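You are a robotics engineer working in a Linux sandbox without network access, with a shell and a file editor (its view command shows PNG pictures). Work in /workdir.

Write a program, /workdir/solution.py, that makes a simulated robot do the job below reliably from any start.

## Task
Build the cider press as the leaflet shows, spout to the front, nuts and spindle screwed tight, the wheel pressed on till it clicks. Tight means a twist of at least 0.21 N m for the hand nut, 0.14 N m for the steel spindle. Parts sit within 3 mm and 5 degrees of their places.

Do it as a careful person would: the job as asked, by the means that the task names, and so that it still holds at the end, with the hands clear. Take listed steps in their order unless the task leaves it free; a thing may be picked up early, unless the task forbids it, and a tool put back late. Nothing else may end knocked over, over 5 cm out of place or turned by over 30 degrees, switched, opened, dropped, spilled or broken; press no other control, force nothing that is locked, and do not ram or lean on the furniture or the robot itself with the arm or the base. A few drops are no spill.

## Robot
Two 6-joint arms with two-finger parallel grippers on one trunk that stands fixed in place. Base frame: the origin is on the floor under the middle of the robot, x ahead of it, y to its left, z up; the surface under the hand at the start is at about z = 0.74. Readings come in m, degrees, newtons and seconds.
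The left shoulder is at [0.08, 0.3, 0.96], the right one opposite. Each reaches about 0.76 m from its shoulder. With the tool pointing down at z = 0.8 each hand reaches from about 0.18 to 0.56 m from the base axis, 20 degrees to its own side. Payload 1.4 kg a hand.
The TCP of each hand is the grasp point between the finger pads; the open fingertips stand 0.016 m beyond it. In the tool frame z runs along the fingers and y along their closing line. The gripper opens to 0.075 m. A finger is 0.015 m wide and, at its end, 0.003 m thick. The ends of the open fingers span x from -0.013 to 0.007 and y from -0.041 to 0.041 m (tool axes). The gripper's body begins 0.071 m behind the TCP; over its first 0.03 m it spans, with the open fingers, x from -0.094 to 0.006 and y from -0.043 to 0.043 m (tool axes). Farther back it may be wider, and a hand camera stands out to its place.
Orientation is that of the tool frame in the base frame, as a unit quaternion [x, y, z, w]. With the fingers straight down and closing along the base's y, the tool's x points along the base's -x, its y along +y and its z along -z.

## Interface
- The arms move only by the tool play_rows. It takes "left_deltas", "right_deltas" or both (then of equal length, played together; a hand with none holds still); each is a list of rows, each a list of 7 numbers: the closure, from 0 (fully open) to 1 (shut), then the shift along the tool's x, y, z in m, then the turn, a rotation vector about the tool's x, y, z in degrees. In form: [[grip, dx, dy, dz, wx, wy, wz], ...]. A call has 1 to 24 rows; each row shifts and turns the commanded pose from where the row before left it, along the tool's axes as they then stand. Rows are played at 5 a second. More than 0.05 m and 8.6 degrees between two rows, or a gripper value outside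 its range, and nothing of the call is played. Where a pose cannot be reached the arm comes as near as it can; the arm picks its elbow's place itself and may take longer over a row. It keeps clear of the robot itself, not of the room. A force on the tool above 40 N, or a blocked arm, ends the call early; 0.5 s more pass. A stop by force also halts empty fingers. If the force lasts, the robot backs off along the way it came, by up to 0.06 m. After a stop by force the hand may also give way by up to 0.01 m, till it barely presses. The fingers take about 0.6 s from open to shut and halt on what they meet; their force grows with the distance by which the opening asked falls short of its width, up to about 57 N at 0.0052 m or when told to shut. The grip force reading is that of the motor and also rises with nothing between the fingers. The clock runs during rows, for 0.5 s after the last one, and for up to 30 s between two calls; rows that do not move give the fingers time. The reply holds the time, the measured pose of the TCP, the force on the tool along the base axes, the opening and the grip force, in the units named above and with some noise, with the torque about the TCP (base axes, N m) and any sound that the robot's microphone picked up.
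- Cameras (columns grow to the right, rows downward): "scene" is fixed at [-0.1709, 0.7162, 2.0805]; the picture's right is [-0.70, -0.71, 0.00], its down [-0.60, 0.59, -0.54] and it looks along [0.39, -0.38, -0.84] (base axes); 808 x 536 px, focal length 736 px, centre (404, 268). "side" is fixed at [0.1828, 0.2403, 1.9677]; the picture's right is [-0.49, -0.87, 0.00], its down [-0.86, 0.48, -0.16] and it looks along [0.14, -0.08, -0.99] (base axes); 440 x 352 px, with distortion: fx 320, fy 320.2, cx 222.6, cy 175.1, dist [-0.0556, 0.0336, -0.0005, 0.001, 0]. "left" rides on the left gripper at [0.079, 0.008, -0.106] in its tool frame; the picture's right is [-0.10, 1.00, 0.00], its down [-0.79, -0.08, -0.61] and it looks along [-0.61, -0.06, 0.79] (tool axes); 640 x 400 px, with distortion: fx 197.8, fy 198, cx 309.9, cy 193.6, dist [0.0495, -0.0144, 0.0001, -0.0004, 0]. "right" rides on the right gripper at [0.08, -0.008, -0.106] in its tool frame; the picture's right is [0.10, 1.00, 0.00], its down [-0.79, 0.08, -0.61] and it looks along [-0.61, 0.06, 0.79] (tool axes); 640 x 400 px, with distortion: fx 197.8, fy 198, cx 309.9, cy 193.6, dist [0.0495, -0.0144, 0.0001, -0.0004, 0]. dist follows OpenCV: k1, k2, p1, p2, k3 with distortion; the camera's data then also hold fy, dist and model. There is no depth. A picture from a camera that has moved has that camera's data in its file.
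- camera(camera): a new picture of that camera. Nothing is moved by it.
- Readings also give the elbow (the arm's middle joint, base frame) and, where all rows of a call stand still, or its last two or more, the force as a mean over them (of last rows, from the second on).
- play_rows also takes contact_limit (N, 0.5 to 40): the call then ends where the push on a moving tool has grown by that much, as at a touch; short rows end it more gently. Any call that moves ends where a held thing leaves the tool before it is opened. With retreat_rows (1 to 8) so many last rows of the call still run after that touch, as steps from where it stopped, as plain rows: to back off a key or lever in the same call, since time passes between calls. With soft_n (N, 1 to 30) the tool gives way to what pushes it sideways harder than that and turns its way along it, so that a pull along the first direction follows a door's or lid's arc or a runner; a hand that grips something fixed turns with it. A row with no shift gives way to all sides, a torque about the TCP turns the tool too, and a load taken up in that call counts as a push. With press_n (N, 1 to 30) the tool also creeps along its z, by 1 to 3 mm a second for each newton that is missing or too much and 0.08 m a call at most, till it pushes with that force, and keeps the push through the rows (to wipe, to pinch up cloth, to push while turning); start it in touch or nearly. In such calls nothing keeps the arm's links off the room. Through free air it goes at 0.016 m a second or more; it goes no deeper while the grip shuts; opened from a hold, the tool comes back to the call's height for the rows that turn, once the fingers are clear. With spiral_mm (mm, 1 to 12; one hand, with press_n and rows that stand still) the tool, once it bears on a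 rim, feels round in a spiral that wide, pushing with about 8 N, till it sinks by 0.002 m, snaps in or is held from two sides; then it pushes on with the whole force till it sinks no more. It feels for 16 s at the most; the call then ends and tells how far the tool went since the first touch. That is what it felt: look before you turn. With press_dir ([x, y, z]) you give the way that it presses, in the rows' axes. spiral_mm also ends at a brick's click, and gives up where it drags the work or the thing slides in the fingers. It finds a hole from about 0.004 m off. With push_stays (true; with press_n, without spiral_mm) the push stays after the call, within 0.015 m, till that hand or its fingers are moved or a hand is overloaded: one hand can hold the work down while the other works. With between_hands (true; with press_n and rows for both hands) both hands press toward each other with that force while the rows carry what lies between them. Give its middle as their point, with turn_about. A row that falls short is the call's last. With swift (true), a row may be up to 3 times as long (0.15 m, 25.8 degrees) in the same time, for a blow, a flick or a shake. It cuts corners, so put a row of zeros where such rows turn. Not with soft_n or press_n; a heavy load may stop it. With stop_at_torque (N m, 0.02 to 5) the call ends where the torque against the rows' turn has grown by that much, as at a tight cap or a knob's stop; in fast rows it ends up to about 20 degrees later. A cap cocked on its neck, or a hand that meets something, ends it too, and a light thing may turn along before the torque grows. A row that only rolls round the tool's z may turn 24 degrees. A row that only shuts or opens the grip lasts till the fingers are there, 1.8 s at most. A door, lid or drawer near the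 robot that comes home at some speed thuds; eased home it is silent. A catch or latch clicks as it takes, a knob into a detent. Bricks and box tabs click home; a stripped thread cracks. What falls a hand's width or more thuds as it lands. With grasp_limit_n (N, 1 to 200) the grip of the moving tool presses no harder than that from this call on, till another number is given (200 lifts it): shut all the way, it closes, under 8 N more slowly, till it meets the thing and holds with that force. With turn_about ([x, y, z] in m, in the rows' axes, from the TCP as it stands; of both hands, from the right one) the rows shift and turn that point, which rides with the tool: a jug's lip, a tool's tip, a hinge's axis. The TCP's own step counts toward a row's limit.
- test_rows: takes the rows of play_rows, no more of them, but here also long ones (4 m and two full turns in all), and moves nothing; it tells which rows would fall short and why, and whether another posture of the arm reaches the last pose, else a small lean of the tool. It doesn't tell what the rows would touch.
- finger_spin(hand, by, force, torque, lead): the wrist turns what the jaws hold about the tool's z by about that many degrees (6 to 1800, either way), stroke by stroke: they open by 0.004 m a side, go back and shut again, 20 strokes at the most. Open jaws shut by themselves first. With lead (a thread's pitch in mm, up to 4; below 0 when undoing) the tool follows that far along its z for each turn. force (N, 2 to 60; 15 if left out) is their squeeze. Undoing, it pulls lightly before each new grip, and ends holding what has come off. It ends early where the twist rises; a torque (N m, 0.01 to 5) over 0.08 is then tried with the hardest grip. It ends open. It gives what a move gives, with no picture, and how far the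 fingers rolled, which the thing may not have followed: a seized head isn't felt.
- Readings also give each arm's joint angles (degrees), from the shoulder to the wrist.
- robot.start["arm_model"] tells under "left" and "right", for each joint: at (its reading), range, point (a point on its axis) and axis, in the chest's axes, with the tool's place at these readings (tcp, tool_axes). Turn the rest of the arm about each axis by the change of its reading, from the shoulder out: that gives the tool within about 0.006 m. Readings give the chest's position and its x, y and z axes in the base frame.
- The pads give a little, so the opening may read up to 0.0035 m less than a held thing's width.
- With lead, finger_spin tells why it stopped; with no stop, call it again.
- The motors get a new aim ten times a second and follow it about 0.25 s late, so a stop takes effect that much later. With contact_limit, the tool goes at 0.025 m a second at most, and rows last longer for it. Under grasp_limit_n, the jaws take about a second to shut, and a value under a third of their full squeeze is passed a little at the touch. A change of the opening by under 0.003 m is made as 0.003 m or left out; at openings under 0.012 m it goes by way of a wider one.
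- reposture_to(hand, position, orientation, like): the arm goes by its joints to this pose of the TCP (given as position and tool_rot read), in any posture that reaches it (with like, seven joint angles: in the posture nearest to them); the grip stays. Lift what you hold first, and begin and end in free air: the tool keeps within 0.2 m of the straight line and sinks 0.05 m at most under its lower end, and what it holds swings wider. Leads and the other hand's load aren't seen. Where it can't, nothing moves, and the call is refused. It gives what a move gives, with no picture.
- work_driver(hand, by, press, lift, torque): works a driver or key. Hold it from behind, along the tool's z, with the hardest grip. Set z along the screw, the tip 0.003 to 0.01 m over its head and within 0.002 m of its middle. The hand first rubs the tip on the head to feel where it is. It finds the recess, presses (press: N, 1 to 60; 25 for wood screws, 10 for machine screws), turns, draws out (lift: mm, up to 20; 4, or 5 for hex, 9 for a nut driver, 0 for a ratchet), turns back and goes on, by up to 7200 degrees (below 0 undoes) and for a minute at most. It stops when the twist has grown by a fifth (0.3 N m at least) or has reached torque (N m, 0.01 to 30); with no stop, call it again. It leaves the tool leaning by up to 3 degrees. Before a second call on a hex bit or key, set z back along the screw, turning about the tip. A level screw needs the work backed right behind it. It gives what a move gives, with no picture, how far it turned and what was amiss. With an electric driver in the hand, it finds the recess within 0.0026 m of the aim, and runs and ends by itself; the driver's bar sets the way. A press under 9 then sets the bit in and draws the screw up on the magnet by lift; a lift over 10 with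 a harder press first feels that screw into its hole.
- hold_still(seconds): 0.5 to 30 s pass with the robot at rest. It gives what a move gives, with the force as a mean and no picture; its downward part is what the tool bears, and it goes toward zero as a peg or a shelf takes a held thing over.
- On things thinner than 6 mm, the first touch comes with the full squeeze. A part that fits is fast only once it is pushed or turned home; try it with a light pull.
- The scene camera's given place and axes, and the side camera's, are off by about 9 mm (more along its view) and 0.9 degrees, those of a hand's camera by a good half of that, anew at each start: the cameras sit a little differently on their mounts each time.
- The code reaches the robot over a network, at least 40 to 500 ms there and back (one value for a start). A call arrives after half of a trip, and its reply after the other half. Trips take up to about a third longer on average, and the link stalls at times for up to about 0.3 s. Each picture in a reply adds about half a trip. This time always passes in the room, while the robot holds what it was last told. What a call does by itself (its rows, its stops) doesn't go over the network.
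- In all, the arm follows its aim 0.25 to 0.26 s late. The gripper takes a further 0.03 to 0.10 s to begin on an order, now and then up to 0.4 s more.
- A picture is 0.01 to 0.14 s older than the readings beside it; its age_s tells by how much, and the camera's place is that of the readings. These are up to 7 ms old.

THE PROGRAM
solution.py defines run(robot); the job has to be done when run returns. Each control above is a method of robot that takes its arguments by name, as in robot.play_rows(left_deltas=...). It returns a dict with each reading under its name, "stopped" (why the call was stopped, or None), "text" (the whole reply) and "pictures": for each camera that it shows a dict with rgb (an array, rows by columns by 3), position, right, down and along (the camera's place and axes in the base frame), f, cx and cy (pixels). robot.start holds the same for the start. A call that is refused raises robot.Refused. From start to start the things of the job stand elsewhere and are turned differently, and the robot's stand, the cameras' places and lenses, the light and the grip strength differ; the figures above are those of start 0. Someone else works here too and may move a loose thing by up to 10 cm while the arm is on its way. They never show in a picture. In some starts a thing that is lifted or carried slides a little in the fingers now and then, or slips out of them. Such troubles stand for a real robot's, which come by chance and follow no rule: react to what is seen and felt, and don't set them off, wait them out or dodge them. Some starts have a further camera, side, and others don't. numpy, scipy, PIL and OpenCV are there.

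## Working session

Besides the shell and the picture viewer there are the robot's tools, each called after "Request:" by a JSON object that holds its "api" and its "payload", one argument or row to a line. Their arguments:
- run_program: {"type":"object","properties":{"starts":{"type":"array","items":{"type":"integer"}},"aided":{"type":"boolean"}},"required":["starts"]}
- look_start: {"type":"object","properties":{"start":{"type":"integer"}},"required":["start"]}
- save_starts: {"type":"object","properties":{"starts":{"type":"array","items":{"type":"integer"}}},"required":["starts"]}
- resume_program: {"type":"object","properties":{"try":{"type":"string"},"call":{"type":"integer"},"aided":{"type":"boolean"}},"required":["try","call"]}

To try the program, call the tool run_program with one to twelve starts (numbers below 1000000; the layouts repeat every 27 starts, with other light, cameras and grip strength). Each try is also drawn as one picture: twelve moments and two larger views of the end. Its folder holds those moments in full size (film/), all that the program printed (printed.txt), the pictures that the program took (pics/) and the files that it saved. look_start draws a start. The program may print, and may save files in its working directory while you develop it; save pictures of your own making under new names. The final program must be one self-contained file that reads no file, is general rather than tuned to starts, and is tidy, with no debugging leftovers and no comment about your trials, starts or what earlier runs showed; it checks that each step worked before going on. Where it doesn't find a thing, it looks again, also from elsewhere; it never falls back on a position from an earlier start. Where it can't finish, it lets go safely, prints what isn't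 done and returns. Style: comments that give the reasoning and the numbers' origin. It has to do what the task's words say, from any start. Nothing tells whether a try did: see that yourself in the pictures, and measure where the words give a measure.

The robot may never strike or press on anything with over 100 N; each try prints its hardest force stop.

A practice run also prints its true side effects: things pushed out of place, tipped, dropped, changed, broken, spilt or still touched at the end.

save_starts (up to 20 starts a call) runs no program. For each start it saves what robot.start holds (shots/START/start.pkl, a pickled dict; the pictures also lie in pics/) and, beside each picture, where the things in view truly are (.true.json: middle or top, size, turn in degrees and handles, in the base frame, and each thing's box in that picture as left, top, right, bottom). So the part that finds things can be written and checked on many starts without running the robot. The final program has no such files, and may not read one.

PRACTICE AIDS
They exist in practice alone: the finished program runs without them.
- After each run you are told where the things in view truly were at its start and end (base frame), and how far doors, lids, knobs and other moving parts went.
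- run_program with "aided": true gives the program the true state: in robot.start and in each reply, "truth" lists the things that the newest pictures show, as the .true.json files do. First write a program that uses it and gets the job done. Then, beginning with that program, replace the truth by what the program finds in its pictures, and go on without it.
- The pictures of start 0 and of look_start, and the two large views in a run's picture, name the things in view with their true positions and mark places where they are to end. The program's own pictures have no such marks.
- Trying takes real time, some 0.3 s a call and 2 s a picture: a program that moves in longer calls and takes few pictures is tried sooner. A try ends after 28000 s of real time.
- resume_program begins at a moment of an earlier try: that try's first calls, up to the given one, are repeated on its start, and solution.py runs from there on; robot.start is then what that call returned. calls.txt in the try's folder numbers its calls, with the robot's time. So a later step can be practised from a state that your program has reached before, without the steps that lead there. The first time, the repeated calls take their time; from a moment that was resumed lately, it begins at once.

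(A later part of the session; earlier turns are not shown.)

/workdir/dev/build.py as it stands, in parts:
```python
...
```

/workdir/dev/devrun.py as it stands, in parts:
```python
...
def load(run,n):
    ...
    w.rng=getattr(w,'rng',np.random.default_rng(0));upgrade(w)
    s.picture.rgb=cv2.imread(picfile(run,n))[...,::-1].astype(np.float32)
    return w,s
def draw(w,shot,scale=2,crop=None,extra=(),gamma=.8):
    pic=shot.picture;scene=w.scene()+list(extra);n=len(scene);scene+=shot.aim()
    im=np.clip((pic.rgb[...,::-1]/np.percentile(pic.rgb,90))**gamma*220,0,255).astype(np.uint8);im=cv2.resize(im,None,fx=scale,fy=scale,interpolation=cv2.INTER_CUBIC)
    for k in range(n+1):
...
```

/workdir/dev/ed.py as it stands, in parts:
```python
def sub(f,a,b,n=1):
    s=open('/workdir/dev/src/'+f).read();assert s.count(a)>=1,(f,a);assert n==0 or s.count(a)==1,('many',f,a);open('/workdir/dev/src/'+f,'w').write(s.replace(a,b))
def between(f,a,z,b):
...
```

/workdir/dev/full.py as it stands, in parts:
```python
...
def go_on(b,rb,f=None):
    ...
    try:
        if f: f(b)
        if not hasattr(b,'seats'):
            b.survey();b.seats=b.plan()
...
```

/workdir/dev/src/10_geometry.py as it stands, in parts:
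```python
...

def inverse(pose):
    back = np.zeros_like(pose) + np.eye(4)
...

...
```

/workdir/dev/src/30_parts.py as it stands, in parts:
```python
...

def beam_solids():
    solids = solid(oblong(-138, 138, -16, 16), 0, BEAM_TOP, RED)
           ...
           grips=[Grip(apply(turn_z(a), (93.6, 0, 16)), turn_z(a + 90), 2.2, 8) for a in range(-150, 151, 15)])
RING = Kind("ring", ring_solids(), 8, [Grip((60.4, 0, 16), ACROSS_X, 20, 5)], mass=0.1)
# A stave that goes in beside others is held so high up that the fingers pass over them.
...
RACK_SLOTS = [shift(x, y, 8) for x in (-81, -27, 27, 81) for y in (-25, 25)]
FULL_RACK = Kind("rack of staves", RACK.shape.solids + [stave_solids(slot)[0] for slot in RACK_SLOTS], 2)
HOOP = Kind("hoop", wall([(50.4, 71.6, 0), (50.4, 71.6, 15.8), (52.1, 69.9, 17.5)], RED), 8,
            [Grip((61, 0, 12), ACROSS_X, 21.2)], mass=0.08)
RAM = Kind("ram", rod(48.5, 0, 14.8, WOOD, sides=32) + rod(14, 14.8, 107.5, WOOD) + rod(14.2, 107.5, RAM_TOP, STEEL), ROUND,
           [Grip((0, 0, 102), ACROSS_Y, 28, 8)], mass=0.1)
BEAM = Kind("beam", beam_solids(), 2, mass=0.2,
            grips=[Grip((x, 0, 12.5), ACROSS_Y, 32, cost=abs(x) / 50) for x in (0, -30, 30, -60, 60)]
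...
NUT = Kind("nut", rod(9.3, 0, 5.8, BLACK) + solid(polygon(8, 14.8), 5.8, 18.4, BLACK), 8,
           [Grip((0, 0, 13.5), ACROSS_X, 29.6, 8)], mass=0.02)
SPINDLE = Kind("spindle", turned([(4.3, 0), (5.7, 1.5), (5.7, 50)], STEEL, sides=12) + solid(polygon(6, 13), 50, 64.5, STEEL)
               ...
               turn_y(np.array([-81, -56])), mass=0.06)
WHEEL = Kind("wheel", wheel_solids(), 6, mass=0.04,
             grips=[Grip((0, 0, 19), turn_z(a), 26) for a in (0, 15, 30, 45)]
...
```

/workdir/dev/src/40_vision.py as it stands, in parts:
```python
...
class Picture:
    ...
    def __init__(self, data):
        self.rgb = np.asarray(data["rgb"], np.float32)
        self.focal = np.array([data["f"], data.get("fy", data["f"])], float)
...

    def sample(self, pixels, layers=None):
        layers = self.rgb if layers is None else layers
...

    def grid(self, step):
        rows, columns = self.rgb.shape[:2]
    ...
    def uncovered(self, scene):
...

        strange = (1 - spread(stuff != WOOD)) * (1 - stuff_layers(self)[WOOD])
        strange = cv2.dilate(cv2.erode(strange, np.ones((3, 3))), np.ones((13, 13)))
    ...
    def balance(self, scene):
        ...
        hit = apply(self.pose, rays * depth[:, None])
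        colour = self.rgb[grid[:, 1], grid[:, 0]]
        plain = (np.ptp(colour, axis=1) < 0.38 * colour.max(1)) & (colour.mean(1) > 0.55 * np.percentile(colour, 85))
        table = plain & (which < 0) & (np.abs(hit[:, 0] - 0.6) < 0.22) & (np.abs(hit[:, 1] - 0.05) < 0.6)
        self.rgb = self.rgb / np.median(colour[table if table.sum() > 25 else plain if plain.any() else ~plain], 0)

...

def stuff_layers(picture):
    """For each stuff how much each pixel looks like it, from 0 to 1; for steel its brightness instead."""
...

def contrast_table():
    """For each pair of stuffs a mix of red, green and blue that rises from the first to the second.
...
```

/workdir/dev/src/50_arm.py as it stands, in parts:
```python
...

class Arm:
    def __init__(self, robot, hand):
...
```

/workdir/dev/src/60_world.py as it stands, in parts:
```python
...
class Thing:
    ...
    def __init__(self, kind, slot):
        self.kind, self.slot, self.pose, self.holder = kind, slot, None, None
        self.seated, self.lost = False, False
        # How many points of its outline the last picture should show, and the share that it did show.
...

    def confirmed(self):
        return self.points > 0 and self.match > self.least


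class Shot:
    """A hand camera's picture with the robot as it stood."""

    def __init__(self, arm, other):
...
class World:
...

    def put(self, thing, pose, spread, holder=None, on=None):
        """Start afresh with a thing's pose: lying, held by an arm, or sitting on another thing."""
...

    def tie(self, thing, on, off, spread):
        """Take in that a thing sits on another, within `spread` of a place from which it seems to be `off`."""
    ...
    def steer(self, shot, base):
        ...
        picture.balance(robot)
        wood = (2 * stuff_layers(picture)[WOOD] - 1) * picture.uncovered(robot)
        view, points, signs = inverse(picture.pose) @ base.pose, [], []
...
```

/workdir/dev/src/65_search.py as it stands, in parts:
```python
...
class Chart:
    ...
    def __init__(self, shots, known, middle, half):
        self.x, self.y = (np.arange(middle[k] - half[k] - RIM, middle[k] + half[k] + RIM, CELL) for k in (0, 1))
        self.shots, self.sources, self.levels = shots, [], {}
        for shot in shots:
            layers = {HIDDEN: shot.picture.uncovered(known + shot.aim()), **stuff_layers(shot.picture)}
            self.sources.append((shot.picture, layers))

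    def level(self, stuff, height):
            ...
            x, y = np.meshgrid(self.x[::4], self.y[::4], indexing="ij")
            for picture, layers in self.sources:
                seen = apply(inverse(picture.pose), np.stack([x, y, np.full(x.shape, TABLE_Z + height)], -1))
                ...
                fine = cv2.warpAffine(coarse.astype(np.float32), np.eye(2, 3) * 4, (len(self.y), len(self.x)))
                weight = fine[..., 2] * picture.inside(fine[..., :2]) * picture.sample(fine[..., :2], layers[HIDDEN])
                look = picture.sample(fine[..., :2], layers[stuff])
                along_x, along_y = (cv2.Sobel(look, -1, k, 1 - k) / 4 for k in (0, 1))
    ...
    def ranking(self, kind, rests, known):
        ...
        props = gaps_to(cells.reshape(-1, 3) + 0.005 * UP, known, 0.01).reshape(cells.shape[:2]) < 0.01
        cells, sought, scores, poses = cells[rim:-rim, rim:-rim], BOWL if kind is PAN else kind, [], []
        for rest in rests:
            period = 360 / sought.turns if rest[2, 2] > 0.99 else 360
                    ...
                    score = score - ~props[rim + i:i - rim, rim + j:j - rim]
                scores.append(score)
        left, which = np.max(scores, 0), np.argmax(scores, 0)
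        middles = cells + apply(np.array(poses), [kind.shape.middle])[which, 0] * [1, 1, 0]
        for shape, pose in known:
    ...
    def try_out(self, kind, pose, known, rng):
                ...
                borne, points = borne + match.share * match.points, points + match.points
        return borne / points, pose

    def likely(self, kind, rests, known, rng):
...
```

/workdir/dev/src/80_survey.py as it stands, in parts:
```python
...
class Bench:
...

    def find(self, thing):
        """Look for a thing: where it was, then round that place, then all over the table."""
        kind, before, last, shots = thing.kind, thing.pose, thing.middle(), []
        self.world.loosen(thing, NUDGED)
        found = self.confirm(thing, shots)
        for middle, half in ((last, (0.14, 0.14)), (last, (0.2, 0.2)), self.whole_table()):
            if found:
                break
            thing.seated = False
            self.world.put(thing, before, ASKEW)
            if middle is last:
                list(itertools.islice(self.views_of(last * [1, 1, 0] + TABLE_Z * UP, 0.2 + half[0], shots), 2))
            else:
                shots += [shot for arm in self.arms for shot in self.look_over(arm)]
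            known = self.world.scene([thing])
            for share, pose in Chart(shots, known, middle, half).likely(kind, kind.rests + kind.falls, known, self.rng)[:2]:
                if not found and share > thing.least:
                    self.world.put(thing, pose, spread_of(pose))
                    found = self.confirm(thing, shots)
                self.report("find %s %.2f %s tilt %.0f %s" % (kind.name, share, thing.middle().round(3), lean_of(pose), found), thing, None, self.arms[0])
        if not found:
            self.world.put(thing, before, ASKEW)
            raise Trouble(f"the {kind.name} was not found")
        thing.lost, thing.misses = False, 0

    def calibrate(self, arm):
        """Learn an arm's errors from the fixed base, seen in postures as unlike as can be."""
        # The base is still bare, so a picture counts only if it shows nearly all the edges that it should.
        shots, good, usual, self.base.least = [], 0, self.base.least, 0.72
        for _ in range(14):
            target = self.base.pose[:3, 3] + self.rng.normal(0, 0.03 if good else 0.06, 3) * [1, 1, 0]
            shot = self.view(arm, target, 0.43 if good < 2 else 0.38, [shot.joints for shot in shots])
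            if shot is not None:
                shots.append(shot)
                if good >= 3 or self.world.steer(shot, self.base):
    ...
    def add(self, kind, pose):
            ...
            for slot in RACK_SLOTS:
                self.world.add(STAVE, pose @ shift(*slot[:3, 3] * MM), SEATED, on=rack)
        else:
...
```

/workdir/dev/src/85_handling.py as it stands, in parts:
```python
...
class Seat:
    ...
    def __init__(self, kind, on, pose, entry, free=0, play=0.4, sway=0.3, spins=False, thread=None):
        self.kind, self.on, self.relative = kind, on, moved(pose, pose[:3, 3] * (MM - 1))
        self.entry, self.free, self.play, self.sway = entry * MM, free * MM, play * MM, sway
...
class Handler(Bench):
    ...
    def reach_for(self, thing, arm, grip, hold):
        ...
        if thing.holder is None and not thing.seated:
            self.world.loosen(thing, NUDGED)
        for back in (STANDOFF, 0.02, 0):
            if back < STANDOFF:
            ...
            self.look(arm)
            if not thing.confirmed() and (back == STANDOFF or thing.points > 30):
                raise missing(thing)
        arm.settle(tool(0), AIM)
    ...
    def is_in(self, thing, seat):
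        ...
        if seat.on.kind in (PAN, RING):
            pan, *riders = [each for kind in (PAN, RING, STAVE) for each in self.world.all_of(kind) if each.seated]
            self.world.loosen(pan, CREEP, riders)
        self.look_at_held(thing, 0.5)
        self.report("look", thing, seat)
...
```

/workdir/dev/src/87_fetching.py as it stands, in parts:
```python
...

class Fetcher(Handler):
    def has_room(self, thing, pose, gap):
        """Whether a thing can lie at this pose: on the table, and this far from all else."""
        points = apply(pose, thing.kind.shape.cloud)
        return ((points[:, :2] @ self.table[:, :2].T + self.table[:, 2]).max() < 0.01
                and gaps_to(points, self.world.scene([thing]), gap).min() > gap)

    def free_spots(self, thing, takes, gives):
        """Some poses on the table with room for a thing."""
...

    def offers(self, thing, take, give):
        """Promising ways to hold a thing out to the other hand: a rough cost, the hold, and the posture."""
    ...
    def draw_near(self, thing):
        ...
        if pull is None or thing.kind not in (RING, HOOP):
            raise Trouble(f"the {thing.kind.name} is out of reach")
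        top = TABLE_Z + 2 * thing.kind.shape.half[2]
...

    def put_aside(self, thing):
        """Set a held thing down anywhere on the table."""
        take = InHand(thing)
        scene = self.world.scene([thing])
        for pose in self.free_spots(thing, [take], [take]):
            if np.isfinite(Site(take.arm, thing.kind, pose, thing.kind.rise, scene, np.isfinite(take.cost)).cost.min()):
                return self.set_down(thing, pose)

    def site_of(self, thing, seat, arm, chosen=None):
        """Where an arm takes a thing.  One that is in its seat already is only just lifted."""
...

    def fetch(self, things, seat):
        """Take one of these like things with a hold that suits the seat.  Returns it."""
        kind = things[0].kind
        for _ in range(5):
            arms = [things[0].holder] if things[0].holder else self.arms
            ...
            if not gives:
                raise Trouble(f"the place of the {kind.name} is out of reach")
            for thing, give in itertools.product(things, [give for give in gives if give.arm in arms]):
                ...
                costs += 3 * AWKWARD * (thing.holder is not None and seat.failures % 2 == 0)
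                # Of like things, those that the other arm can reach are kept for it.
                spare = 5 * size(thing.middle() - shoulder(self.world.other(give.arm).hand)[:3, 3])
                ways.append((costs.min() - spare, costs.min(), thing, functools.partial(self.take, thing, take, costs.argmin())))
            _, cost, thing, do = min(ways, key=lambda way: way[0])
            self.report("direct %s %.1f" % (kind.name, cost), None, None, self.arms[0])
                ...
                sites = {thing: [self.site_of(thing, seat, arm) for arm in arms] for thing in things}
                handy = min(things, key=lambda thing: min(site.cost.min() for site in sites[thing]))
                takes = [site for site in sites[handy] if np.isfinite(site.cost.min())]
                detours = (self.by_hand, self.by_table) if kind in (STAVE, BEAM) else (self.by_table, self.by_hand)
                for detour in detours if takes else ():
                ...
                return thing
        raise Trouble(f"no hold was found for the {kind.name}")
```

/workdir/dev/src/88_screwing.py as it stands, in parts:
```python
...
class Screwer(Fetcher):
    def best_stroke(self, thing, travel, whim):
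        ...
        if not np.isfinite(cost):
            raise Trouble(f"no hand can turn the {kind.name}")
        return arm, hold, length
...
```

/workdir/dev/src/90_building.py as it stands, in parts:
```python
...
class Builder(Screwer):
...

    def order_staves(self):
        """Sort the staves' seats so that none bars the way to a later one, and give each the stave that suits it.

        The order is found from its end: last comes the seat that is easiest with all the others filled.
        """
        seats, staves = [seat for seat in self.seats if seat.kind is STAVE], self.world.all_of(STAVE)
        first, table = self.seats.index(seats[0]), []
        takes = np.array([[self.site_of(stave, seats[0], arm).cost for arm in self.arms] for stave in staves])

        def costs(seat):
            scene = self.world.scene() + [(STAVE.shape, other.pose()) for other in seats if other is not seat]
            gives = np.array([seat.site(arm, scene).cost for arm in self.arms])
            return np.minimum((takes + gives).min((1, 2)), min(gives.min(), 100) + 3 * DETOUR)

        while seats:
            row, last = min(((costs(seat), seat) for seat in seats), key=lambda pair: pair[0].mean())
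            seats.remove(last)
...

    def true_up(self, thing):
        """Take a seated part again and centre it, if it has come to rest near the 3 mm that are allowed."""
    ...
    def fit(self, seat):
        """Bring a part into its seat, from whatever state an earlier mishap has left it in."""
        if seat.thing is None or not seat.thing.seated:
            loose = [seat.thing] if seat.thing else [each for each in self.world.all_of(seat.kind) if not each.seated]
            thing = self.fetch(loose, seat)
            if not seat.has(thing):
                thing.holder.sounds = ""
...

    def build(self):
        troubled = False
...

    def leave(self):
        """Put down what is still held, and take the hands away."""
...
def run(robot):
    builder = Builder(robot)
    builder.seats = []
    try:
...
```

```bash
cd /workdir; for r in 035_start13 035_start9 035_start7; do echo $r; grep -nE '^  #.* rin([0-9]|[12][0-9])/([5-9][0-9]|[0-9]{3})|^\+\+ done [01] ' runs/$r/printed.txt | cut -c1-140; done; grep -n ' spi[0-9]' runs/035_start7/printed.txt | head -12 | cut -c1-140
```

```text
035_start13
111:++ done 0 pan fails 0 at [-0.5 1.4 22.1 | -0.0 -0.0 0.1] truth ([578, 201, 774], -90.0)
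140:++ done 1 ring fails 0 at [-0.8 1.5 25.0 | 0.3 1.0 -0.7] truth ([595, 202, 776], 135.0)
149:  #202 l cam 1.7mm 0.24° (0.1s) bas96/115 sta*100/111 rin11/54
150:  #209 l cam 0.2mm 0.06° (0.1s) bas93/306 sta*100/111 rin10/75
151:  #213 l cam 0.3mm 0.07° (0.1s) bas90/303 sta*100/111 rin17/70
152:  #216 l cam 0.6mm 0.07° (0.1s) bas91/298 sta*100/110 rin19/61
157:  #220 l cam 0.8mm 0.07° (0.1s) bas96/122 sta*98/77 rin21/85
159:  #223 l cam 0.3mm 0.06° (0.1s) bas91/348 rin22/68
035_start9
104:++ done 0 pan fails 0 at [-0.3 0.6 22.1 | 0.0 0.1 0.1] truth ([528, 100, 774], -90.0)
137:++ done 1 ring fails 0 at [-0.4 -0.2 25.6 | -0.2 0.2 0.0] truth ([545, 100, 776], -45.0)
146:  #178 l cam 1.8mm 0.31° (0.1s) bas92/254 sta*100/126 rin0/57
147:  #183 l cam 1.4mm 0.29° (0.1s) bas93/266 sta*97/154 rin1/53
148:  #185 l cam 0.4mm 0.04° (0.1s) bas94/254 sta*98/152 rin1/51
149:  #187 l cam 0.4mm 0.07° (0.1s) bas95/255 sta*98/152 rin0/53
154:  #191 l cam 0.4mm 0.07° (0.2s) bas91/278 sta*100/114 rin15/85
156:  #194 l cam 1.0mm 0.20° (0.1s) bas91/345 rin17/70
035_start7
131:++ done 0 pan fails 0 at [0.5 -0.2 21.9 | -0.0 0.2 -0.0] truth ([529, 150, 774], -90.0)
152:++ done 1 ring fails 0 at [-1.0 0.0 25.0 | 0.2 1.1 -0.4] truth ([545, 150, 776], 0.0)
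168:  #195 l cam 0.4mm 0.22° (0.1s) bas100/118 sta*99/105 rin29/74
85:  #81 r cam 2.0mm 0.27° (0.1s) spi30/106
86:  #84 r cam 1.0mm 0.13° (0.2s) spi31/142
89:  #81 r cam 0.6mm 0.30° (0.0s) spi20/131
90:  #84 r cam 0.0mm 0.00° (0.0s) spi21/142
93:  #94 r cam 2.0mm 0.29° (0.1s) spi25/124
94:  #97 r cam 0.6mm 0.18° (0.1s) spi24/126
96:  #81 r cam 0.7mm 0.08° (0.0s) spi34/108
97:  #84 r cam 0.0mm 0.00° (0.0s) spi23/142
101:  #97 r cam 0.0mm 0.00° (0.0s) spi26/142
102:  #101 r cam 2.1mm 0.46° (0.2s) bas100/56 sta38/21 spi15/118
```

```bash
cd /workdir/dev; cat > /tmp/e2.py <<'E'
import sys;sys.path.insert(0,'/workdir/dev')
from ed import *
# ---- riders
sub('60_world.py','''        self.kind, self.slot, self.pose, self.holder = kind, slot, None, None
''','''        self.kind, self.slot, self.pose, self.holder, self.on = kind, slot, None, None, None
''')
sub('60_world.py','''    def confirmed(self):
        return self.points > 0 and self.match > self.least
''','''    def confirmed(self):
        return self.points > 0 and self.match > self.least

    def carrier(self):
        """What is moved when this thing is: a stave in the rack goes with the rack."""
        return self.on if self.on is not None and self.on.kind is RACK else self
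''')
between('60_world.py','    def put(self','    def tie(self','''    def riders(self, thing):
        """All that sits on a thing, and what sits on that."""
        return [rider for each in self.things if each.on is thing for rider in (each, *self.riders(each))]

    def put(self, thing, pose, spread, holder=None, on=None):
        """Start afresh with a thing's pose: lying, held by an arm, or sitting on another thing."""
        carried = {each: inverse(thing.pose) @ each.pose for each in self.things if each.on is thing}
        if thing.holder is not None:
            thing.holder.held = None
        if holder is not None:
            holder.held = thing
        thing.pose, thing.holder, thing.on = pose, holder, on
        carry, source = (np.zeros((6, 6)), thing) if on is None else (carry_step(inverse(pose) @ on.pose), on)
        self.cov[thing.slot] = carry @ self.cov[source.slot]
        self.cov[:, thing.slot] = self.cov[:, source.slot] @ carry.T
        for each in carried:
            each.on = None
        self.loosen(thing, spread)
        for each, relative in carried.items() if thing.kind is RACK else ():
            self.put(each, pose @ relative, SEATED, on=thing)

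    def loosen(self, thing, spread):
        """Allow for a thing having moved: a held one about the TCP, a lying one about its middle, with its riders."""
        about, all_moved = np.eye(4) if thing.holder is not None else shift(*thing.middle()), [thing, *self.riders(thing)]
        carry = np.vstack([carry_step(inverse(each.pose) @ about) * spread for each in all_moved])
        slots = np.concatenate([each.slot for each in all_moved])
        self.cov[np.ix_(slots, slots)] += carry @ carry.T

''')
sub('85_handling.py','''            pan, *riders = [each for kind in (PAN, RING, STAVE) for each in self.world.all_of(kind) if each.seated]
            self.world.loosen(pan, CREEP, riders)
''','''            self.world.loosen(self.world.all_of(PAN)[0], CREEP)
''')
sub('85_handling.py','''            self.world.loosen(thing, NUDGED)
        for back''','''            self.world.loosen(thing.carrier(), NUDGED)
        for back''')
sub('85_handling.py','''            if not thing.confirmed() and (back == STANDOFF or thing.points > 30):
''','''            if not thing.confirmed() and thing.points > (20 if back == STANDOFF else 30):
''')
# ---- find
between('80_survey.py','    def find(self','    def calibrate(','''    def find(self, thing):
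        """Look for a thing: where it was, then round that place, then all over the table."""
        if thing.carrier() is not thing:
            self.find(thing.carrier())
        kind, before, on, last, shots = thing.kind, thing.pose, thing.on, thing.middle(), []
        group = [thing, *self.world.riders(thing)]
        if kind is RACK and len(group) > 1:
            kind = rack_with([np.diag([1 / MM] * 3 + [1]) @ inverse(before) @ each.pose @ np.diag([MM] * 3 + [1])
                              for each in group[1:]], 1)
        self.world.loosen(thing, NUDGED)
        found = self.confirm(thing, shots)
        for middle, half in ((last, (0.14, 0.14)), (last, (0.2, 0.2)), self.whole_table()):
            if found:
                break
            self.world.put(thing, before, ASKEW, on=on)
            if middle is last:
                list(itertools.islice(self.views_of(last * [1, 1, 0] + TABLE_Z * UP, 0.2 + half[0], shots), 2))
            else:
                shots += [shot for arm in self.arms for shot in self.look_over(arm)]
            known = self.world.scene(group)
            for share, pose in Chart(shots, known, middle, half).likely(kind, kind.rests + kind.falls, known, self.rng)[:2]:
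                if not found and share > thing.least:
                    self.world.put(thing, pose, spread_of(pose))
                    found = self.confirm(thing, shots)
                    thing.seated &= not found
                self.report("find %s %.2f %s tilt %.0f %s" % (kind.name, share, thing.middle().round(3), lean_of(pose), found), thing, None, self.arms[0])
        for each in group:
            each.misses = 0
        if not found:
            self.world.put(thing, before, ASKEW, on=on)
            raise Trouble(f"the {kind.name} was not found")
        thing.lost = False

''')
sub('30_parts.py','''FULL_RACK = Kind("rack of staves", RACK.shape.solids + [stave_solids(slot)[0] for slot in RACK_SLOTS], 2)
''','''FULL_RACK = rack_with(RACK_SLOTS, 2)
''')
sub('30_parts.py','''def beam_solids():''','''def rack_with(slots, turns):
    return Kind("rack", RACK.shape.solids + [stave_solids(slot)[0] for slot in slots], turns)


def beam_solids():''')
sub('65_search.py','''        return borne / points, pose
''','''        sunk = gaps_to(apply(pose, kind.shape.cloud), known, 0.001).min() < -0.005
        return borne / points * (not sunk), pose
''')
# ---- falls
sub('30_parts.py','''ACROSS_X, 20, 5)], mass=0.1)''','''ACROSS_X, 20, 5)], falls=[turn_x(180)], mass=0.1)''')
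sub('30_parts.py','''[Grip((0, 0, 102), ACROSS_Y, 28, 8)], mass=0.1)''','''[Grip((0, 0, 102), ACROSS_Y, 28, 8)], falls=[turn_y(108.8)], mass=0.1)''')
sub('30_parts.py','''beam_solids(), 2, mass=0.2,''','''beam_solids(), 2, falls=[turn_x(90)], mass=0.2,''')
sub('30_parts.py','''ACROSS_X, 29.6, 8)], mass=0.02)''','''ACROSS_X, 29.6, 8)], falls=[turn_y(90), turn_y(180)], mass=0.02)''')
sub('30_parts.py','''wheel_solids(), 6, mass=0.04,''','''wheel_solids(), 6, falls=[turn_y(156)], mass=0.04,''')
E
python /tmp/e2.py; grep -n "FULL_RACK\|rack of" src/*.py ideal.py full.py
```

```text
src/30_parts.py:97:FULL_RACK = rack_with(RACK_SLOTS, 2)
src/80_survey.py:159:        if kind is FULL_RACK:
src/80_survey.py:181:        for kinds in ((FULL_RACK, BEAM, HOOP, RING, RAM, WHEEL, CUP, NUT, NUT), (PAN,), (SPINDLE,)):
src/80_survey.py:187:                self.world.things[-1].lost = share < 0.7 and kind not in (FULL_RACK, CUP)
ideal.py:11:    S=L['oak stave'];c=np.mean([t['centre'][:2] for t in S],0);b.add(FULL_RACK,shift(*c,TABLE_Z)@turn_z(S[0]['yaw']))
```

```bash
cd /workdir/dev; cat > /tmp/e3.py <<'E'
import sys;sys.path.insert(0,'/workdir/dev')
from ed import *
sub('10_geometry.py','''def inverse(pose):''','''def scaled(pose, factor):
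    """The pose with its place in another unit."""
    return moved(pose, pose[..., :3, 3] * (factor - 1))


def inverse(pose):''')
sub('30_parts.py','Kind("rack", RACK.shape.solids +','Kind("rack of staves", RACK.shape.solids +')
sub('30_parts.py','falls=[turn_y(156)]','falls=[turn_y(156), turn_y(180)]')
sub('80_survey.py','''rack_with([np.diag([1 / MM] * 3 + [1]) @ inverse(before) @ each.pose @ np.diag([MM] * 3 + [1])
                              for each in group[1:]], 1)''','''rack_with([scaled(inverse(before) @ each.pose, 1 / MM) for each in group[1:]], 1)''')
sub('80_survey.py','pose @ shift(*slot[:3, 3] * MM)','pose @ scaled(slot, MM)')
sub('85_handling.py','moved(pose, pose[:3, 3] * (MM - 1))','scaled(pose, MM)')
sub('50_arm.py','''class Arm:''','''class NoWay(Trouble):
    """No move was found that does a step, which trying again will hardly change."""


class Arm:''')
for f,t in (('87_fetching.py','raise Trouble(f"the {thing.kind.name} is out of reach")'),('87_fetching.py','raise Trouble(f"the place of'),('87_fetching.py','raise Trouble(f"no hold was'),('88_screwing.py','raise Trouble(f"no hand can')):
    sub(f,t,t.replace('Trouble','NoWay'),0)
# ---- stopovers
between('87_fetching.py','    def free_spots(','    def offers(','''    def stopovers(self, thing, takes, gives):
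        """Seats in which a thing can wait: free slots of the ring for a stave, then places on the table with room."""
        if thing.kind is STAVE:
            yield from (seat for seat in self.seats if seat.kind is STAVE and not any(map(seat.has, self.world.all_of(STAVE)))
                        and seat is not self.next_seat())
        spots = self.rng.uniform((0.25, -0.6, TABLE_Z), (0.6, 0.75, TABLE_Z), (1500, 3))
        # Both arms that are to work there should find it at a handy distance, about 0.36 m.
        far = sum(np.min([np.abs(size((spots - shoulder(site.arm.hand)[:3, 3])[:, :2]) - 0.36) for site in sites], 0) ** 2
                  for sites in (takes, gives))
        poses = moved(turn_z(self.rng.uniform(0, 360, len(spots))) @ thing.kind.rests[0], spots)
        order = np.argsort(far + self.rng.uniform(0, 0.01, len(spots)))
        for pose in itertools.islice((pose for pose in poses[order] if self.has_room(thing, pose, 0.02)), 30):
            yield Seat(thing.kind, self.base, scaled(inverse(self.base.pose) @ pose, 1 / MM), entry=12)

    def by_stopover(self, thing, takes, gives):
        """The best way to set a thing down for another hold: its cost, and what does it."""
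        kind, scene, ways = thing.kind, self.world.scene([thing]), [(np.inf, None, None, None)]
        for stop in self.stopovers(thing, takes, gives):
            leaves = [Site(take.arm, kind, stop.pose(), kind.rise, scene, np.isfinite(take.cost)) for take in takes]
            if any(np.isfinite(leave.cost.min()) for leave in leaves):
                onward = min((Site(give.arm, kind, stop.pose(), kind.rise, scene, np.isfinite(give.cost)).cost + give.cost).min()
                             for give in gives)
                ways += [((take.cost + leave.cost).min() + onward, take, leave, stop) for take, leave in zip(takes, leaves)]
        cost, take, leave, stop = min(ways, key=lambda way: way[0])

        def do():
            self.take(thing, take, (take.cost + leave.cost).argmin())
            self.set_down(thing, stop)

        return cost + DETOUR, do

    def set_down(self, thing, seat):
        arm = thing.holder
        self.carry_to(thing, seat)
        if seat in self.seats:
            self.insert(thing, seat)
            self.let_go(thing, seat)
            thing.seated = False
            return
        self.look_at_held(thing)
        arm.follow(arm.line(seat.pose(-0.002) @ inverse(thing.pose)), 0.12, free=False)
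        off = (thing.place() - seat.pose())[:3, 3]
        if off[2] > 0.006:
            raise Trouble(f"the {thing.kind.name} did not come down to the table")
        self.world.put(thing, moved(seat.pose(), off * [1, 1, 0]), SET_DOWN if lean_of(seat.pose()) < 5 else ROLLING)
        self.back_off(arm)
        self.look(arm)

''')
between('87_fetching.py','    def put_aside(','    def site_of(','''    def put_aside(self, thing):
        """Set a held thing down wherever it can be."""
        take, kind, scene = InHand(thing), thing.kind, self.world.scene([thing])
        for stop in self.stopovers(thing, [take], [take]):
            if np.isfinite(Site(take.arm, kind, stop.pose(), kind.rise, scene, np.isfinite(take.cost)).cost.min()):
                return self.set_down(thing, stop)
        raise NoWay(f"there is no place to set the {kind.name} down")

''')
sub('87_fetching.py','''class Fetcher(Handler):
''','''class Fetcher(Handler):
    seats = ()

    def next_seat(self):
        return next((seat for seat in self.seats if not seat.done), None)

''')
sub('87_fetching.py','self.by_table','self.by_stopover',0)
sub('87_fetching.py','''    def fetch(self, things, seat):
        """Take one of these like things with a hold that suits the seat.  Returns it."""
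        kind = things[0].kind
''','''    def missed_later(self, things, seat):
        """For each of some like things, what it costs to fill the other seats of their kind without it."""
        later = [other for other in self.seats if other.kind is seat.kind and other is not seat and not other.done]
        if len(things) == 1 or not later:
            return dict.fromkeys(things, 0)
        takes, table = np.array([[self.site_of(thing, seat, arm).cost for arm in self.arms] for thing in things]), []
        for k, other in enumerate(later):
            scene = self.world.scene() + [(seat.kind.shape, before.pose()) for before in [seat] + later[:k]]
            # The later a seat comes, the fewer things will still stand in each other's way.
            table.append(self.costs_to(other, takes, scene) * 0.85 ** (k + 1))
        tables = [np.delete(table, k, 1) for k in range(len(things))]
        return {thing: rest[linear_sum_assignment(rest)].sum() for thing, rest in zip(things, tables)}

    def costs_to(self, seat, takes, scene):
        """The cost of bringing each of some things to a seat, given that of taking it for each arm and hold."""
        gives = np.array([seat.site(arm, scene).cost for arm in self.arms])
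        return np.minimum((takes + gives).min((1, 2)), min(gives.min(), 100) + 3 * DETOUR)

    def fetch(self, things, seat):
        """Take one of these like things with a hold that suits the seat.  Returns it."""
        kind, later = things[0].kind, self.missed_later(things, seat)
''')
between('87_fetching.py','''                # Of like things, those that''','''            _, cost, thing, do = min(ways''','''                ways.append((costs.min() + later[thing], costs.min(), thing,
                             functools.partial(self.take, thing, take, costs.argmin())))
''')
sub('87_fetching.py','''min(site.cost.min() for site in sites[thing]))''','''min(site.cost.min() for site in sites[thing]) + later[thing])''')
between('90_building.py','    def order_staves(','    def true_up(','''    def order_staves(self):
        """Sort the staves' seats so that none bars the way to a later one.

        The order is found from its end: last comes the seat that is easiest with all the others filled.
        """
        seats = [seat for seat in self.seats if seat.kind is STAVE]
        first = self.seats.index(seats[0])
        takes = np.array([[self.site_of(stave, seats[0], arm).cost for arm in self.arms] for stave in self.world.all_of(STAVE)])
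        while seats:
            last = min(seats, key=lambda seat: self.costs_to(
                seat, takes, self.world.scene() + [(STAVE.shape, other.pose()) for other in seats if other is not seat]).mean())
            seats.remove(last)
            self.seats[first + len(seats)] = last
        self.report(" ".join("%d" % (round(yaw_of(seat.relative) / 45 - 2) % 8) for seat in self.seats if seat.kind is STAVE), None, None, self.arms[0])

''')
sub('90_building.py','''            loose = [seat.thing] if seat.thing else [each for each in self.world.all_of(seat.kind) if not each.seated]
            thing = self.fetch(loose, seat)
''','''            loose = [each for each in self.world.all_of(seat.kind) if not each.seated]
            thing = self.fetch([each for each in loose if each.holder or seat.has(each)][:1] or loose, seat)
''')
between('90_building.py','    def build(self):','    def leave(','''    def look_for_strays(self):
        """Find the things that pictures have not shown in their places.  Staves are loose till the hoop is on."""
        hoop, = self.world.all_of(HOOP)
        for thing in self.world.things:
            loose = not thing.seated or (thing.kind is STAVE and not hoop.seated)
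            if thing.holder is None and thing is not self.base and (thing.lost or (loose and thing.misses > 1)):
                self.find(thing)
        for seat in self.seats:
            seat.done = seat.done and seat.thing.seated

    def build(self):
        troubled = False
        while seat := self.next_seat():
            try:
                if troubled:
                    self.recover()
                self.look_for_strays()
                self.fit(seat := self.next_seat())
                troubled = False
            except Trouble as trouble:
                print(f"While fitting the {seat.kind.name}: {trouble}.")
                troubled, seat.failures = True, seat.failures + (3 if isinstance(trouble, NoWay) else 1)
                if seat.failures > PATIENCE:
                    raise

''')
sub('90_building.py','''    builder.seats = []
''','')
E
python /tmp/e3.py; python build.py; sed -i "s/if not hasattr(b,'seats'):/if not b.seats:/" full.py; (python t15.py sn 2 4 5 8 10 > ../tmp/s_a.txt 2>&1 &); timeout 560 python t15.py sn 14 16 22 23 6 > ../tmp/s_b.txt 2>&1; sleep 5; cat ../tmp/s_a.txt ../tmp/s_b.txt | cut -c1-900
```

```text
 2 [0.6 0.1]   dstave:3.1 L3 tilt51 7s;   dstave:2.7 L1 tilt39 6s;   dstave:0.9 L0 tilt42 6s;   dstave:2.0 R0 tilt51 5s;   dstave:1.6 L0 tilt48 4s;   dstave:2.4 L1 tilt63 3s;   dstave:2.9 R0 tilt48 2s;   dstave:4.6 L5 tilt57 1s;   dnut:2.2 R0 tilt48 screwr90/66 2s;   dnut:0.8 L0 tilt39 screwl90/54 1s;
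 4 [0.59 0.05]   dstave:4.6 R3 tilt66 8s;   dstave:4.8 R5 tilt66 6s;   dstave:1.4 L0 tilt57 5s;   dstave:1.9 R0 tilt45 5s;   dstave:3.6 R5 tilt48 4s;   dstave:2.4 L1 tilt57 3s;   dstave:1.9 R0 tilt42 2s;   dstave:6.8 L5 tilt66 1s;   dnut:1.1 R0 tilt45 screwr90/63 2s;   dnut:0.8 L0 tilt42 screwl90/51 1s;
 5 [0.59 0.  ]   dstave:3.5 R3 tilt60 6s;   dstave:4.6 R5 tilt57 5s;   dstave:1.4 L0 tilt57 5s;   dstave:1.3 R0 tilt39 4s;   dstave:1.5 R0 tilt48 3s;   dstave:2.7 L1 tilt66 2s;   dstave:1.5 R0 tilt36 1s;   dstave:7.2 by_hand:11.8 R1 tilt42 2s;   dnut:1.0 R0 tilt45 screwr90/57 2s;   dnut:0.9 L0 tilt42 screwl90/57 1s;
 8 [0.65 0.05]   dstave:7.5 by_hand:11.0 R5 tilt78 10s;   dstave:6.8 R5 tilt72 5s;   dstave:1.4 L0 tilt57 4s;   dstave:2.7 R0 tilt51 4s;   dstave:3.9 R5 tilt54 3s;   dstave:1.3 L0 tilt51 2s;   dstave:2.6 L1 tilt63 2s;   dstave:inf by_hand:12.4 R4 L5 tilt63 2s;   dnut:2.9 R0 tilt48 screwr90/75 2s;   dnut:1.2 L0 tilt45 screwl90/66 1s;
 10 [ 0.64 -0.  ]   dstave:4.2 R3 tilt69 6s;   dstave:5.1 R5 tilt66 5s;   dstave:1.7 L0 tilt63 5s;   dstave:1.5 R0 tilt48 5s;   dstave:3.5 R5 tilt48 3s;   dstave:3.4 R5 tilt45 2s;   dstave:2.1 R0 tilt45 1s;   dstave:inf by_hand:13.7 R4 L5 tilt66 2s;   dnut:1.4 R0 tilt45 screwr90/66 2s;   dnut:1.5 L0 tilt45 screwl90/69 1s;
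rss 135

 14 [0.65 0.05]   dstave:4.0 L3 tilt69 6s;   dstave:6.8 R5 tilt72 5s;   dstave:2.1 L0 tilt66 5s;   dstave:3.4 L0 tilt72 4s;   dstave:3.9 R5 tilt54 3s;   dstave:3.6 R5 tilt48 2s;   dstave:3.3 R0 tilt51 1s;   dstave:inf by_hand:12.5 R4 L5 tilt63 2s;   dnut:4.0 R0 tilt48 screwr90/75 2s;   dnut:1.2 L0 tilt45 screwl90/66 1s;
 16 [0.59 0.05]   dstave:3.5 L3 tilt63 7s;   dstave:4.9 R5 tilt63 6s;   dstave:1.5 L0 tilt60 5s;   dstave:1.6 R0 tilt45 6s;   dstave:3.5 R5 tilt48 3s;   dstave:3.1 L1 tilt66 2s;   dstave:2.2 R0 tilt42 2s;   dstave:6.1 L5 tilt63 1s;   dnut:1.2 R0 tilt45 screwr90/63 2s;   dnut:0.8 L0 tilt42 screwl90/51 1s;
 22 [0.59 0.1 ]   dstave:3.3 L3 tilt57 7s;   dstave:2.7 L1 tilt39 6s;   dstave:1.1 L0 tilt48 6s;   dstave:1.8 R0 tilt54 5s;   dstave:2.9 R0 tilt57 4s;   dstave:1.6 L0 tilt51 3s;   dstave:1.9 R0 tilt51 2s;   dstave:4.3 L5 tilt51 1s;   dnut:2.1 L0 tilt48 screwr90/75 2s;   dnut:0.8 L0 tilt39 screwl90/54 1s;
 23 [0.59 0.  ]   dstave:3.5 R3 tilt60 6s;   dstave:4.6 R5 tilt57 5s;   dstave:1.5 L0 tilt60 4s;   dstave:1.3 R0 tilt39 4s;   dstave:1.7 R0 tilt48 3s;   dstave:3.2 R5 tilt36 2s;   dstave:1.4 R0 tilt39 2s;   dstave:7.3 by_hand:12.2 R1 tilt42 2s;   dnut:0.9 R0 tilt45 screwr90/57 2s;   dnut:0.9 L0 tilt42 screwl90/57 1s;
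 6 [0.59 0.1 ]   dstave:3.1 L3 tilt51 7s;   dstave:2.5 L1 tilt39 6s;   dstave:0.9 L0 tilt42 6s;   dstave:2.2 R0 tilt51 5s;   dstave:1.5 L0 tilt51 4s;   dstave:3.4 R5 tilt45 2s;   dstave:2.4 L1 tilt63 2s;   dstave:4.8 L5 tilt57 0s;   dnut:2.0 R0 tilt48 screwr90/66 2s;   dnut:0.8 L0 tilt39 screwl90/54 1s;
rss 131
```

```bash
cd /workdir/dev; python - <<'E'
from ed import *
sub('90_building.py','if seat.thing is None or not seat.thing.seated:','if seat.thing is None or not (seat.thing.seated and seat.has(seat.thing)):')
E
python build.py; cat t28.py; grep RESULT ../runs/035_start1/printed.txt ../runs/036_start1{12,18,33}/log.txt; cat ../runs/036_start112/printed.txt | tail -2 | cut -c1-300; free -m
```

```text
from t27 import *
for run in sys.argv[1:]:
    b,w,shots=survey_of(run);old=list(w.things);w.things=w.things[:1];print(run,end=' ')
    for kinds in ((FULL_RACK, BEAM, HOOP, RING, RAM, WHEEL, CUP, NUT, NUT), (PAN,), (SPINDLE,)):
        ch=Chart(shots,w.scene(),*b.whole_table())
        for kind in kinds:
            t=time.time();G=ch.likely(kind,kind.rests,w.scene(),b.rng);sh,pose=G[0];b.add(kind,pose)
            o=min((x for x in old if x.kind is (RACK if kind is FULL_RACK else kind)),key=lambda x:size((x.pose-pose)[:3,3]))
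            print('%s %.2f%s d%.0f %.0fs;'%(kind.name[:4],sh,'/%.2f(%d)'%(G[1][0],len(G)) if len(G)>1 else '',size((o.pose-pose)[:3,3])*1e3,time.time()-t),end=' ')
    print()
../runs/035_start1/printed.txt:RESULT done 17 failures [(13, 'nut', 1)] time 2816 wait 2661 robot 2451 calls 1334
../runs/036_start112/log.txt:RESULT done 3 failures [(3, 'stave', 11)] time 1340 wait 423 robot 476 calls 250
../runs/036_start118/log.txt:RESULT done 6 failures [(6, 'stave', 11)] time 1821 wait 878 robot 944 calls 469
../runs/036_start133/log.txt:RESULT done 8 failures [(8, 'stave', 11)] time 2122 wait 1184 robot 1076 calls 557
stave: the stave is out of reach. | RESULT done 3 failures [(3, 'stave', 11)] time 1340 wait 423 robot 476 calls 250 rss 383
               total        used        free      shared  buff/cache   available
Mem:            3984         348        3539          13         322        3635
Swap:              0           0           0
```

```bash
cd /workdir/dev; grep -n "\.rgb\|stuff_layers" src/*.py devrun.py sh.py | cut -c1-170; cat > /tmp/e4.py <<'E'
import sys;sys.path.insert(0,'/workdir/dev')
from ed import *
sub('40_vision.py','self.rgb = np.asarray(data["rgb"], np.float32)','self.rgb, self.gains = np.ascontiguousarray(data["rgb"], np.uint8), np.ones(3, np.float32)')
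between('40_vision.py','    def sample(','    def grid(','''    def sample(self, pixels, layer=None):
        """The balanced colours at these pixels, or the values of a layer of the picture's size."""
        grid = pixels.reshape(len(pixels), -1, 2).astype(np.float32)
        found = cv2.remap(self.rgb if layer is None else layer, grid, None, cv2.INTER_LINEAR, borderMode=cv2.BORDER_REPLICATE)
        return found.reshape(*pixels.shape[:-1], 3) * self.gains if layer is None else found.reshape(pixels.shape[:-1])

    def likeness(self, stuff):
        """How much each pixel looks like a stuff, from 0 to 1; for steel its brightness instead."""
        red, green, blue = (layer * gain + 0.04 for layer, gain in zip(cv2.split(self.rgb), self.gains))
        bright = (red + green + blue) / 3
        if stuff == STEEL:
            return 2.5 * np.log(bright + 0.1)

        def ramp(value, low, high):
            return np.clip((value - low) / (high - low), 0, 1)

        redness, warmth = (red - green) / red, (green - blue) / green
        if stuff == BLACK:
            return (1 - ramp(bright, 0.42, 0.62)) * (1 - ramp(redness, 0.15, 0.3))
        painted = ramp(redness - 0.9 * warmth, 0.2, 0.42)
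        return painted if stuff == RED else ramp(warmth, 0.14, 0.3) * ramp(redness, 0.08, 0.2) * (1 - painted)

''')
between('40_vision.py','def stuff_layers(','def contrast_table','')
sub('40_vision.py','stuff_layers(self)[WOOD]','self.likeness(WOOD)')
sub('40_vision.py','colour = self.rgb[grid[:, 1], grid[:, 0]]','colour = self.rgb[grid[:, 1], grid[:, 0]] * self.gains')
sub('40_vision.py','self.rgb = self.rgb / np.median(colour[table if table.sum() > 25 else plain if plain.any() else ~plain], 0)','self.gains = self.gains / np.median(colour[table if table.sum() > 25 else plain if plain.any() else ~plain], 0)')
sub('60_world.py','stuff_layers(picture)[WOOD]','picture.likeness(WOOD)')
sub('65_search.py','''        self.shots, self.sources, self.levels = shots, [], {}
        for shot in shots:
            layers = {HIDDEN: shot.picture.uncovered(known + shot.aim()), **stuff_layers(shot.picture)}
            self.sources.append((shot.picture, layers))
''','''        self.shots, self.levels = shots, {}
        self.sources = [(shot.picture, shot.picture.uncovered(known + shot.aim())) for shot in shots]
''')
sub('65_search.py','for picture, layers in self.sources','for picture, uncovered in self.sources')
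sub('65_search.py','layers[HIDDEN])','uncovered)')
sub('65_search.py','fine[..., :2], layers[stuff])','fine[..., :2], picture.likeness(stuff))')
E
python /tmp/e4.py; python build.py
python - <<'E'
s=open('/workdir/dev/devrun.py').read()
s=s.replace("s.picture.rgb=cv2.imread(picfile(run,n))[...,::-1].astype(np.float32)","s.picture.rgb=cv2.imread(picfile(run,n))[...,::-1].copy();s.picture.gains=np.ones(3,np.float32)")
s=s.replace("im=np.clip((pic.rgb[...,::-1]/np.percentile(pic.rgb,90))","rgb=pic.rgb*pic.gains;im=np.clip((rgb[...,::-1]/np.percentile(rgb,90))")
s=s.replace("KINDS={","Thing.on=None\nKINDS={",1)
open('/workdir/dev/devrun.py','w').write(s)
E
sed -i '$d' t32.py; python t32.py 036_start112; grep -A14 -m1 'rack of' ../runs/036_start112/log.txt | cut -c1-40 | grep -v '#' | tr '\n' ' '; grep '^survey' ../runs/036_start112/log.txt
```

```text
src/40_vision.py:10:        self.rgb = np.asarray(data["rgb"], np.float32)
src/40_vision.py:40:        rows, columns = self.rgb.shape[:2]
src/40_vision.py:44:        layers = self.rgb if layers is None else layers
src/40_vision.py:50:        rows, columns = self.rgb.shape[:2]
src/40_vision.py:60:            return cv2.resize(grown, self.rgb.shape[1::-1])
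src/40_vision.py:62:        strange = (1 - spread(stuff != WOOD)) * (1 - stuff_layers(self)[WOOD])
src/40_vision.py:72:        colour = self.rgb[grid[:, 1], grid[:, 0]]
src/40_vision.py:75:        self.rgb = self.rgb / np.median(colour[table if table.sum() > 25 else plain if plain.any() else ~plain], 0)
src/40_vision.py:92:def stuff_layers(picture):
src/40_vision.py:94:    red, green, blue = np.moveaxis(picture.rgb + 0.04, -1, 0)
src/60_world.py:175:        wood = (2 * stuff_layers(picture)[WOOD] - 1) * picture.uncovered(robot)
src/65_search.py:55:            layers = {HIDDEN: shot.picture.uncovered(known + shot.aim()), **stuff_layers(shot.picture)}
devrun.py:35:        strip(self.arms);os.makedirs('st',exist_ok=True);rgb=shot.picture.rgb;shot.picture.rgb=None
devrun.py:37:        shot.picture.rgb=rgb
devrun.py:62:    s.picture.rgb=cv2.imread(picfile(run,n))[...,::-1].astype(np.float32)
devrun.py:66:    im=np.clip((pic.rgb[...,::-1]/np.percentile(pic.rgb,90))**gamma*220,0,255).astype(np.uint8);im=cv2.resize(im,None,fx=scale,fy=scale,interpolation=cv2.INT
start 91 peak 90
shots 20 112 peak 112
chart 138 peak 145
rack of staves 0.90 [ 462. -265.] levels 10 2.3s 197 peak 201
beam 0.95 [436.  51.] levels 15 1.5s 178 peak 213
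hoop 0.94 [ 634. -223.] levels 15 0.3s 203 peak 213
ring 0.95 [698. 436.] levels 20 1.2s 205 peak 213
ram 0.93 [ 643. -432.] levels 21 0.4s 215 peak 230
wheel 0.95 [586. 590.] levels 22 0.5s 219 peak 235
cup 0.87 [ 479. -424.] levels 23 0.4s 221 peak 239
nut 0.84 [388. 498.] levels 23 0.3s 226 peak 244
nut 0.93 [404. 228.] levels 23 0.3s 226 peak 246
chart 226 peak 246
pan 0.88 [483. 367.] levels 6 2.4s 226 peak 247
chart 226 peak 247
spindle 0.79 [ 517. -508.] levels 9 2.7s 226 peak 247
    rack of staves 0.91 70  F [ 0.9 -0.3     beam 0.95 70  F [ 0.9 -0.3  0.3] w75     hoop 0.94 70  F [ 0.9 -0.3  0.3] w75     ring 0.94 70  F [ 0.9 -0.3  0.3] w75     ram 0.93 70  F [ 0.9 -0.3  0.3] w75.     wheel 0.95 70  F [ 0.9 -0.3  0.3] w7     cup 0.86 70  F [ 0.9 -0.3  0.3] w75.     nut 0.84 70  F [ 0.9 -0.3  0.3] w75.     nut 0.93 70  F [ 0.9 -0.3  0.3] w75. survey base[598  65] rack[ 462 -265] beam[436  51] hoop[ 634 -222] ring[698 436] ram[ 643 -432] wheel[585 590] cup[ 479 -424] nut[389 498] nut[405 228] pan[483 383] spindle[ 528 -472]
```

```bash
cd /workdir/dev; cat > /tmp/e5.py <<'E'
import sys;sys.path.insert(0,'/workdir/dev')
from ed import *
sub('65_search.py','''        cells, sought, scores, poses = cells[rim:-rim, rim:-rim], BOWL if kind is PAN else kind, [], []
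''','''        cells, sought, poses = cells[rim:-rim, rim:-rim], BOWL if kind is PAN else kind, []
        left, which = -np.inf, 0
''')
sub('65_search.py','''                scores.append(score)
        left, which = np.max(scores, 0), np.argmax(scores, 0)
''','''                left, which = np.maximum(left, score), np.where(score > left, len(poses) - 1, which)
''')
E
python /tmp/e5.py; python build.py; python t32.py 036_start118 | tail -13; cat ../solution.py
```

```text
rack of staves 0.91 [ 486. -326.] levels 10 2.3s 176 peak 179
beam 0.96 [482. -57.] levels 15 1.5s 193 peak 193
hoop 0.97 [ 718. -293.] levels 15 0.3s 203 peak 203
ring 0.95 [751. 288.] levels 20 1.2s 205 peak 218
ram 0.94 [ 726. -467.] levels 21 0.4s 215 peak 230
wheel 0.95 [728. 517.] levels 22 0.5s 217 peak 233
cup 0.88 [ 522. -489.] levels 23 0.4s 220 peak 237
nut 0.91 [476. 130.] levels 23 0.3s 223 peak 241
nut 0.85 [493. 477.] levels 23 0.3s 224 peak 243
chart 224 peak 243
pan 0.86 [547. 299.] levels 6 2.3s 224 peak 244
chart 224 peak 244
spindle 0.76 [ 530. -558.] levels 9 2.5s 224 peak 244
import sys; sys.path.insert(0,'/workdir/dev')
from full import *
def run(robot): whole(robot)
```

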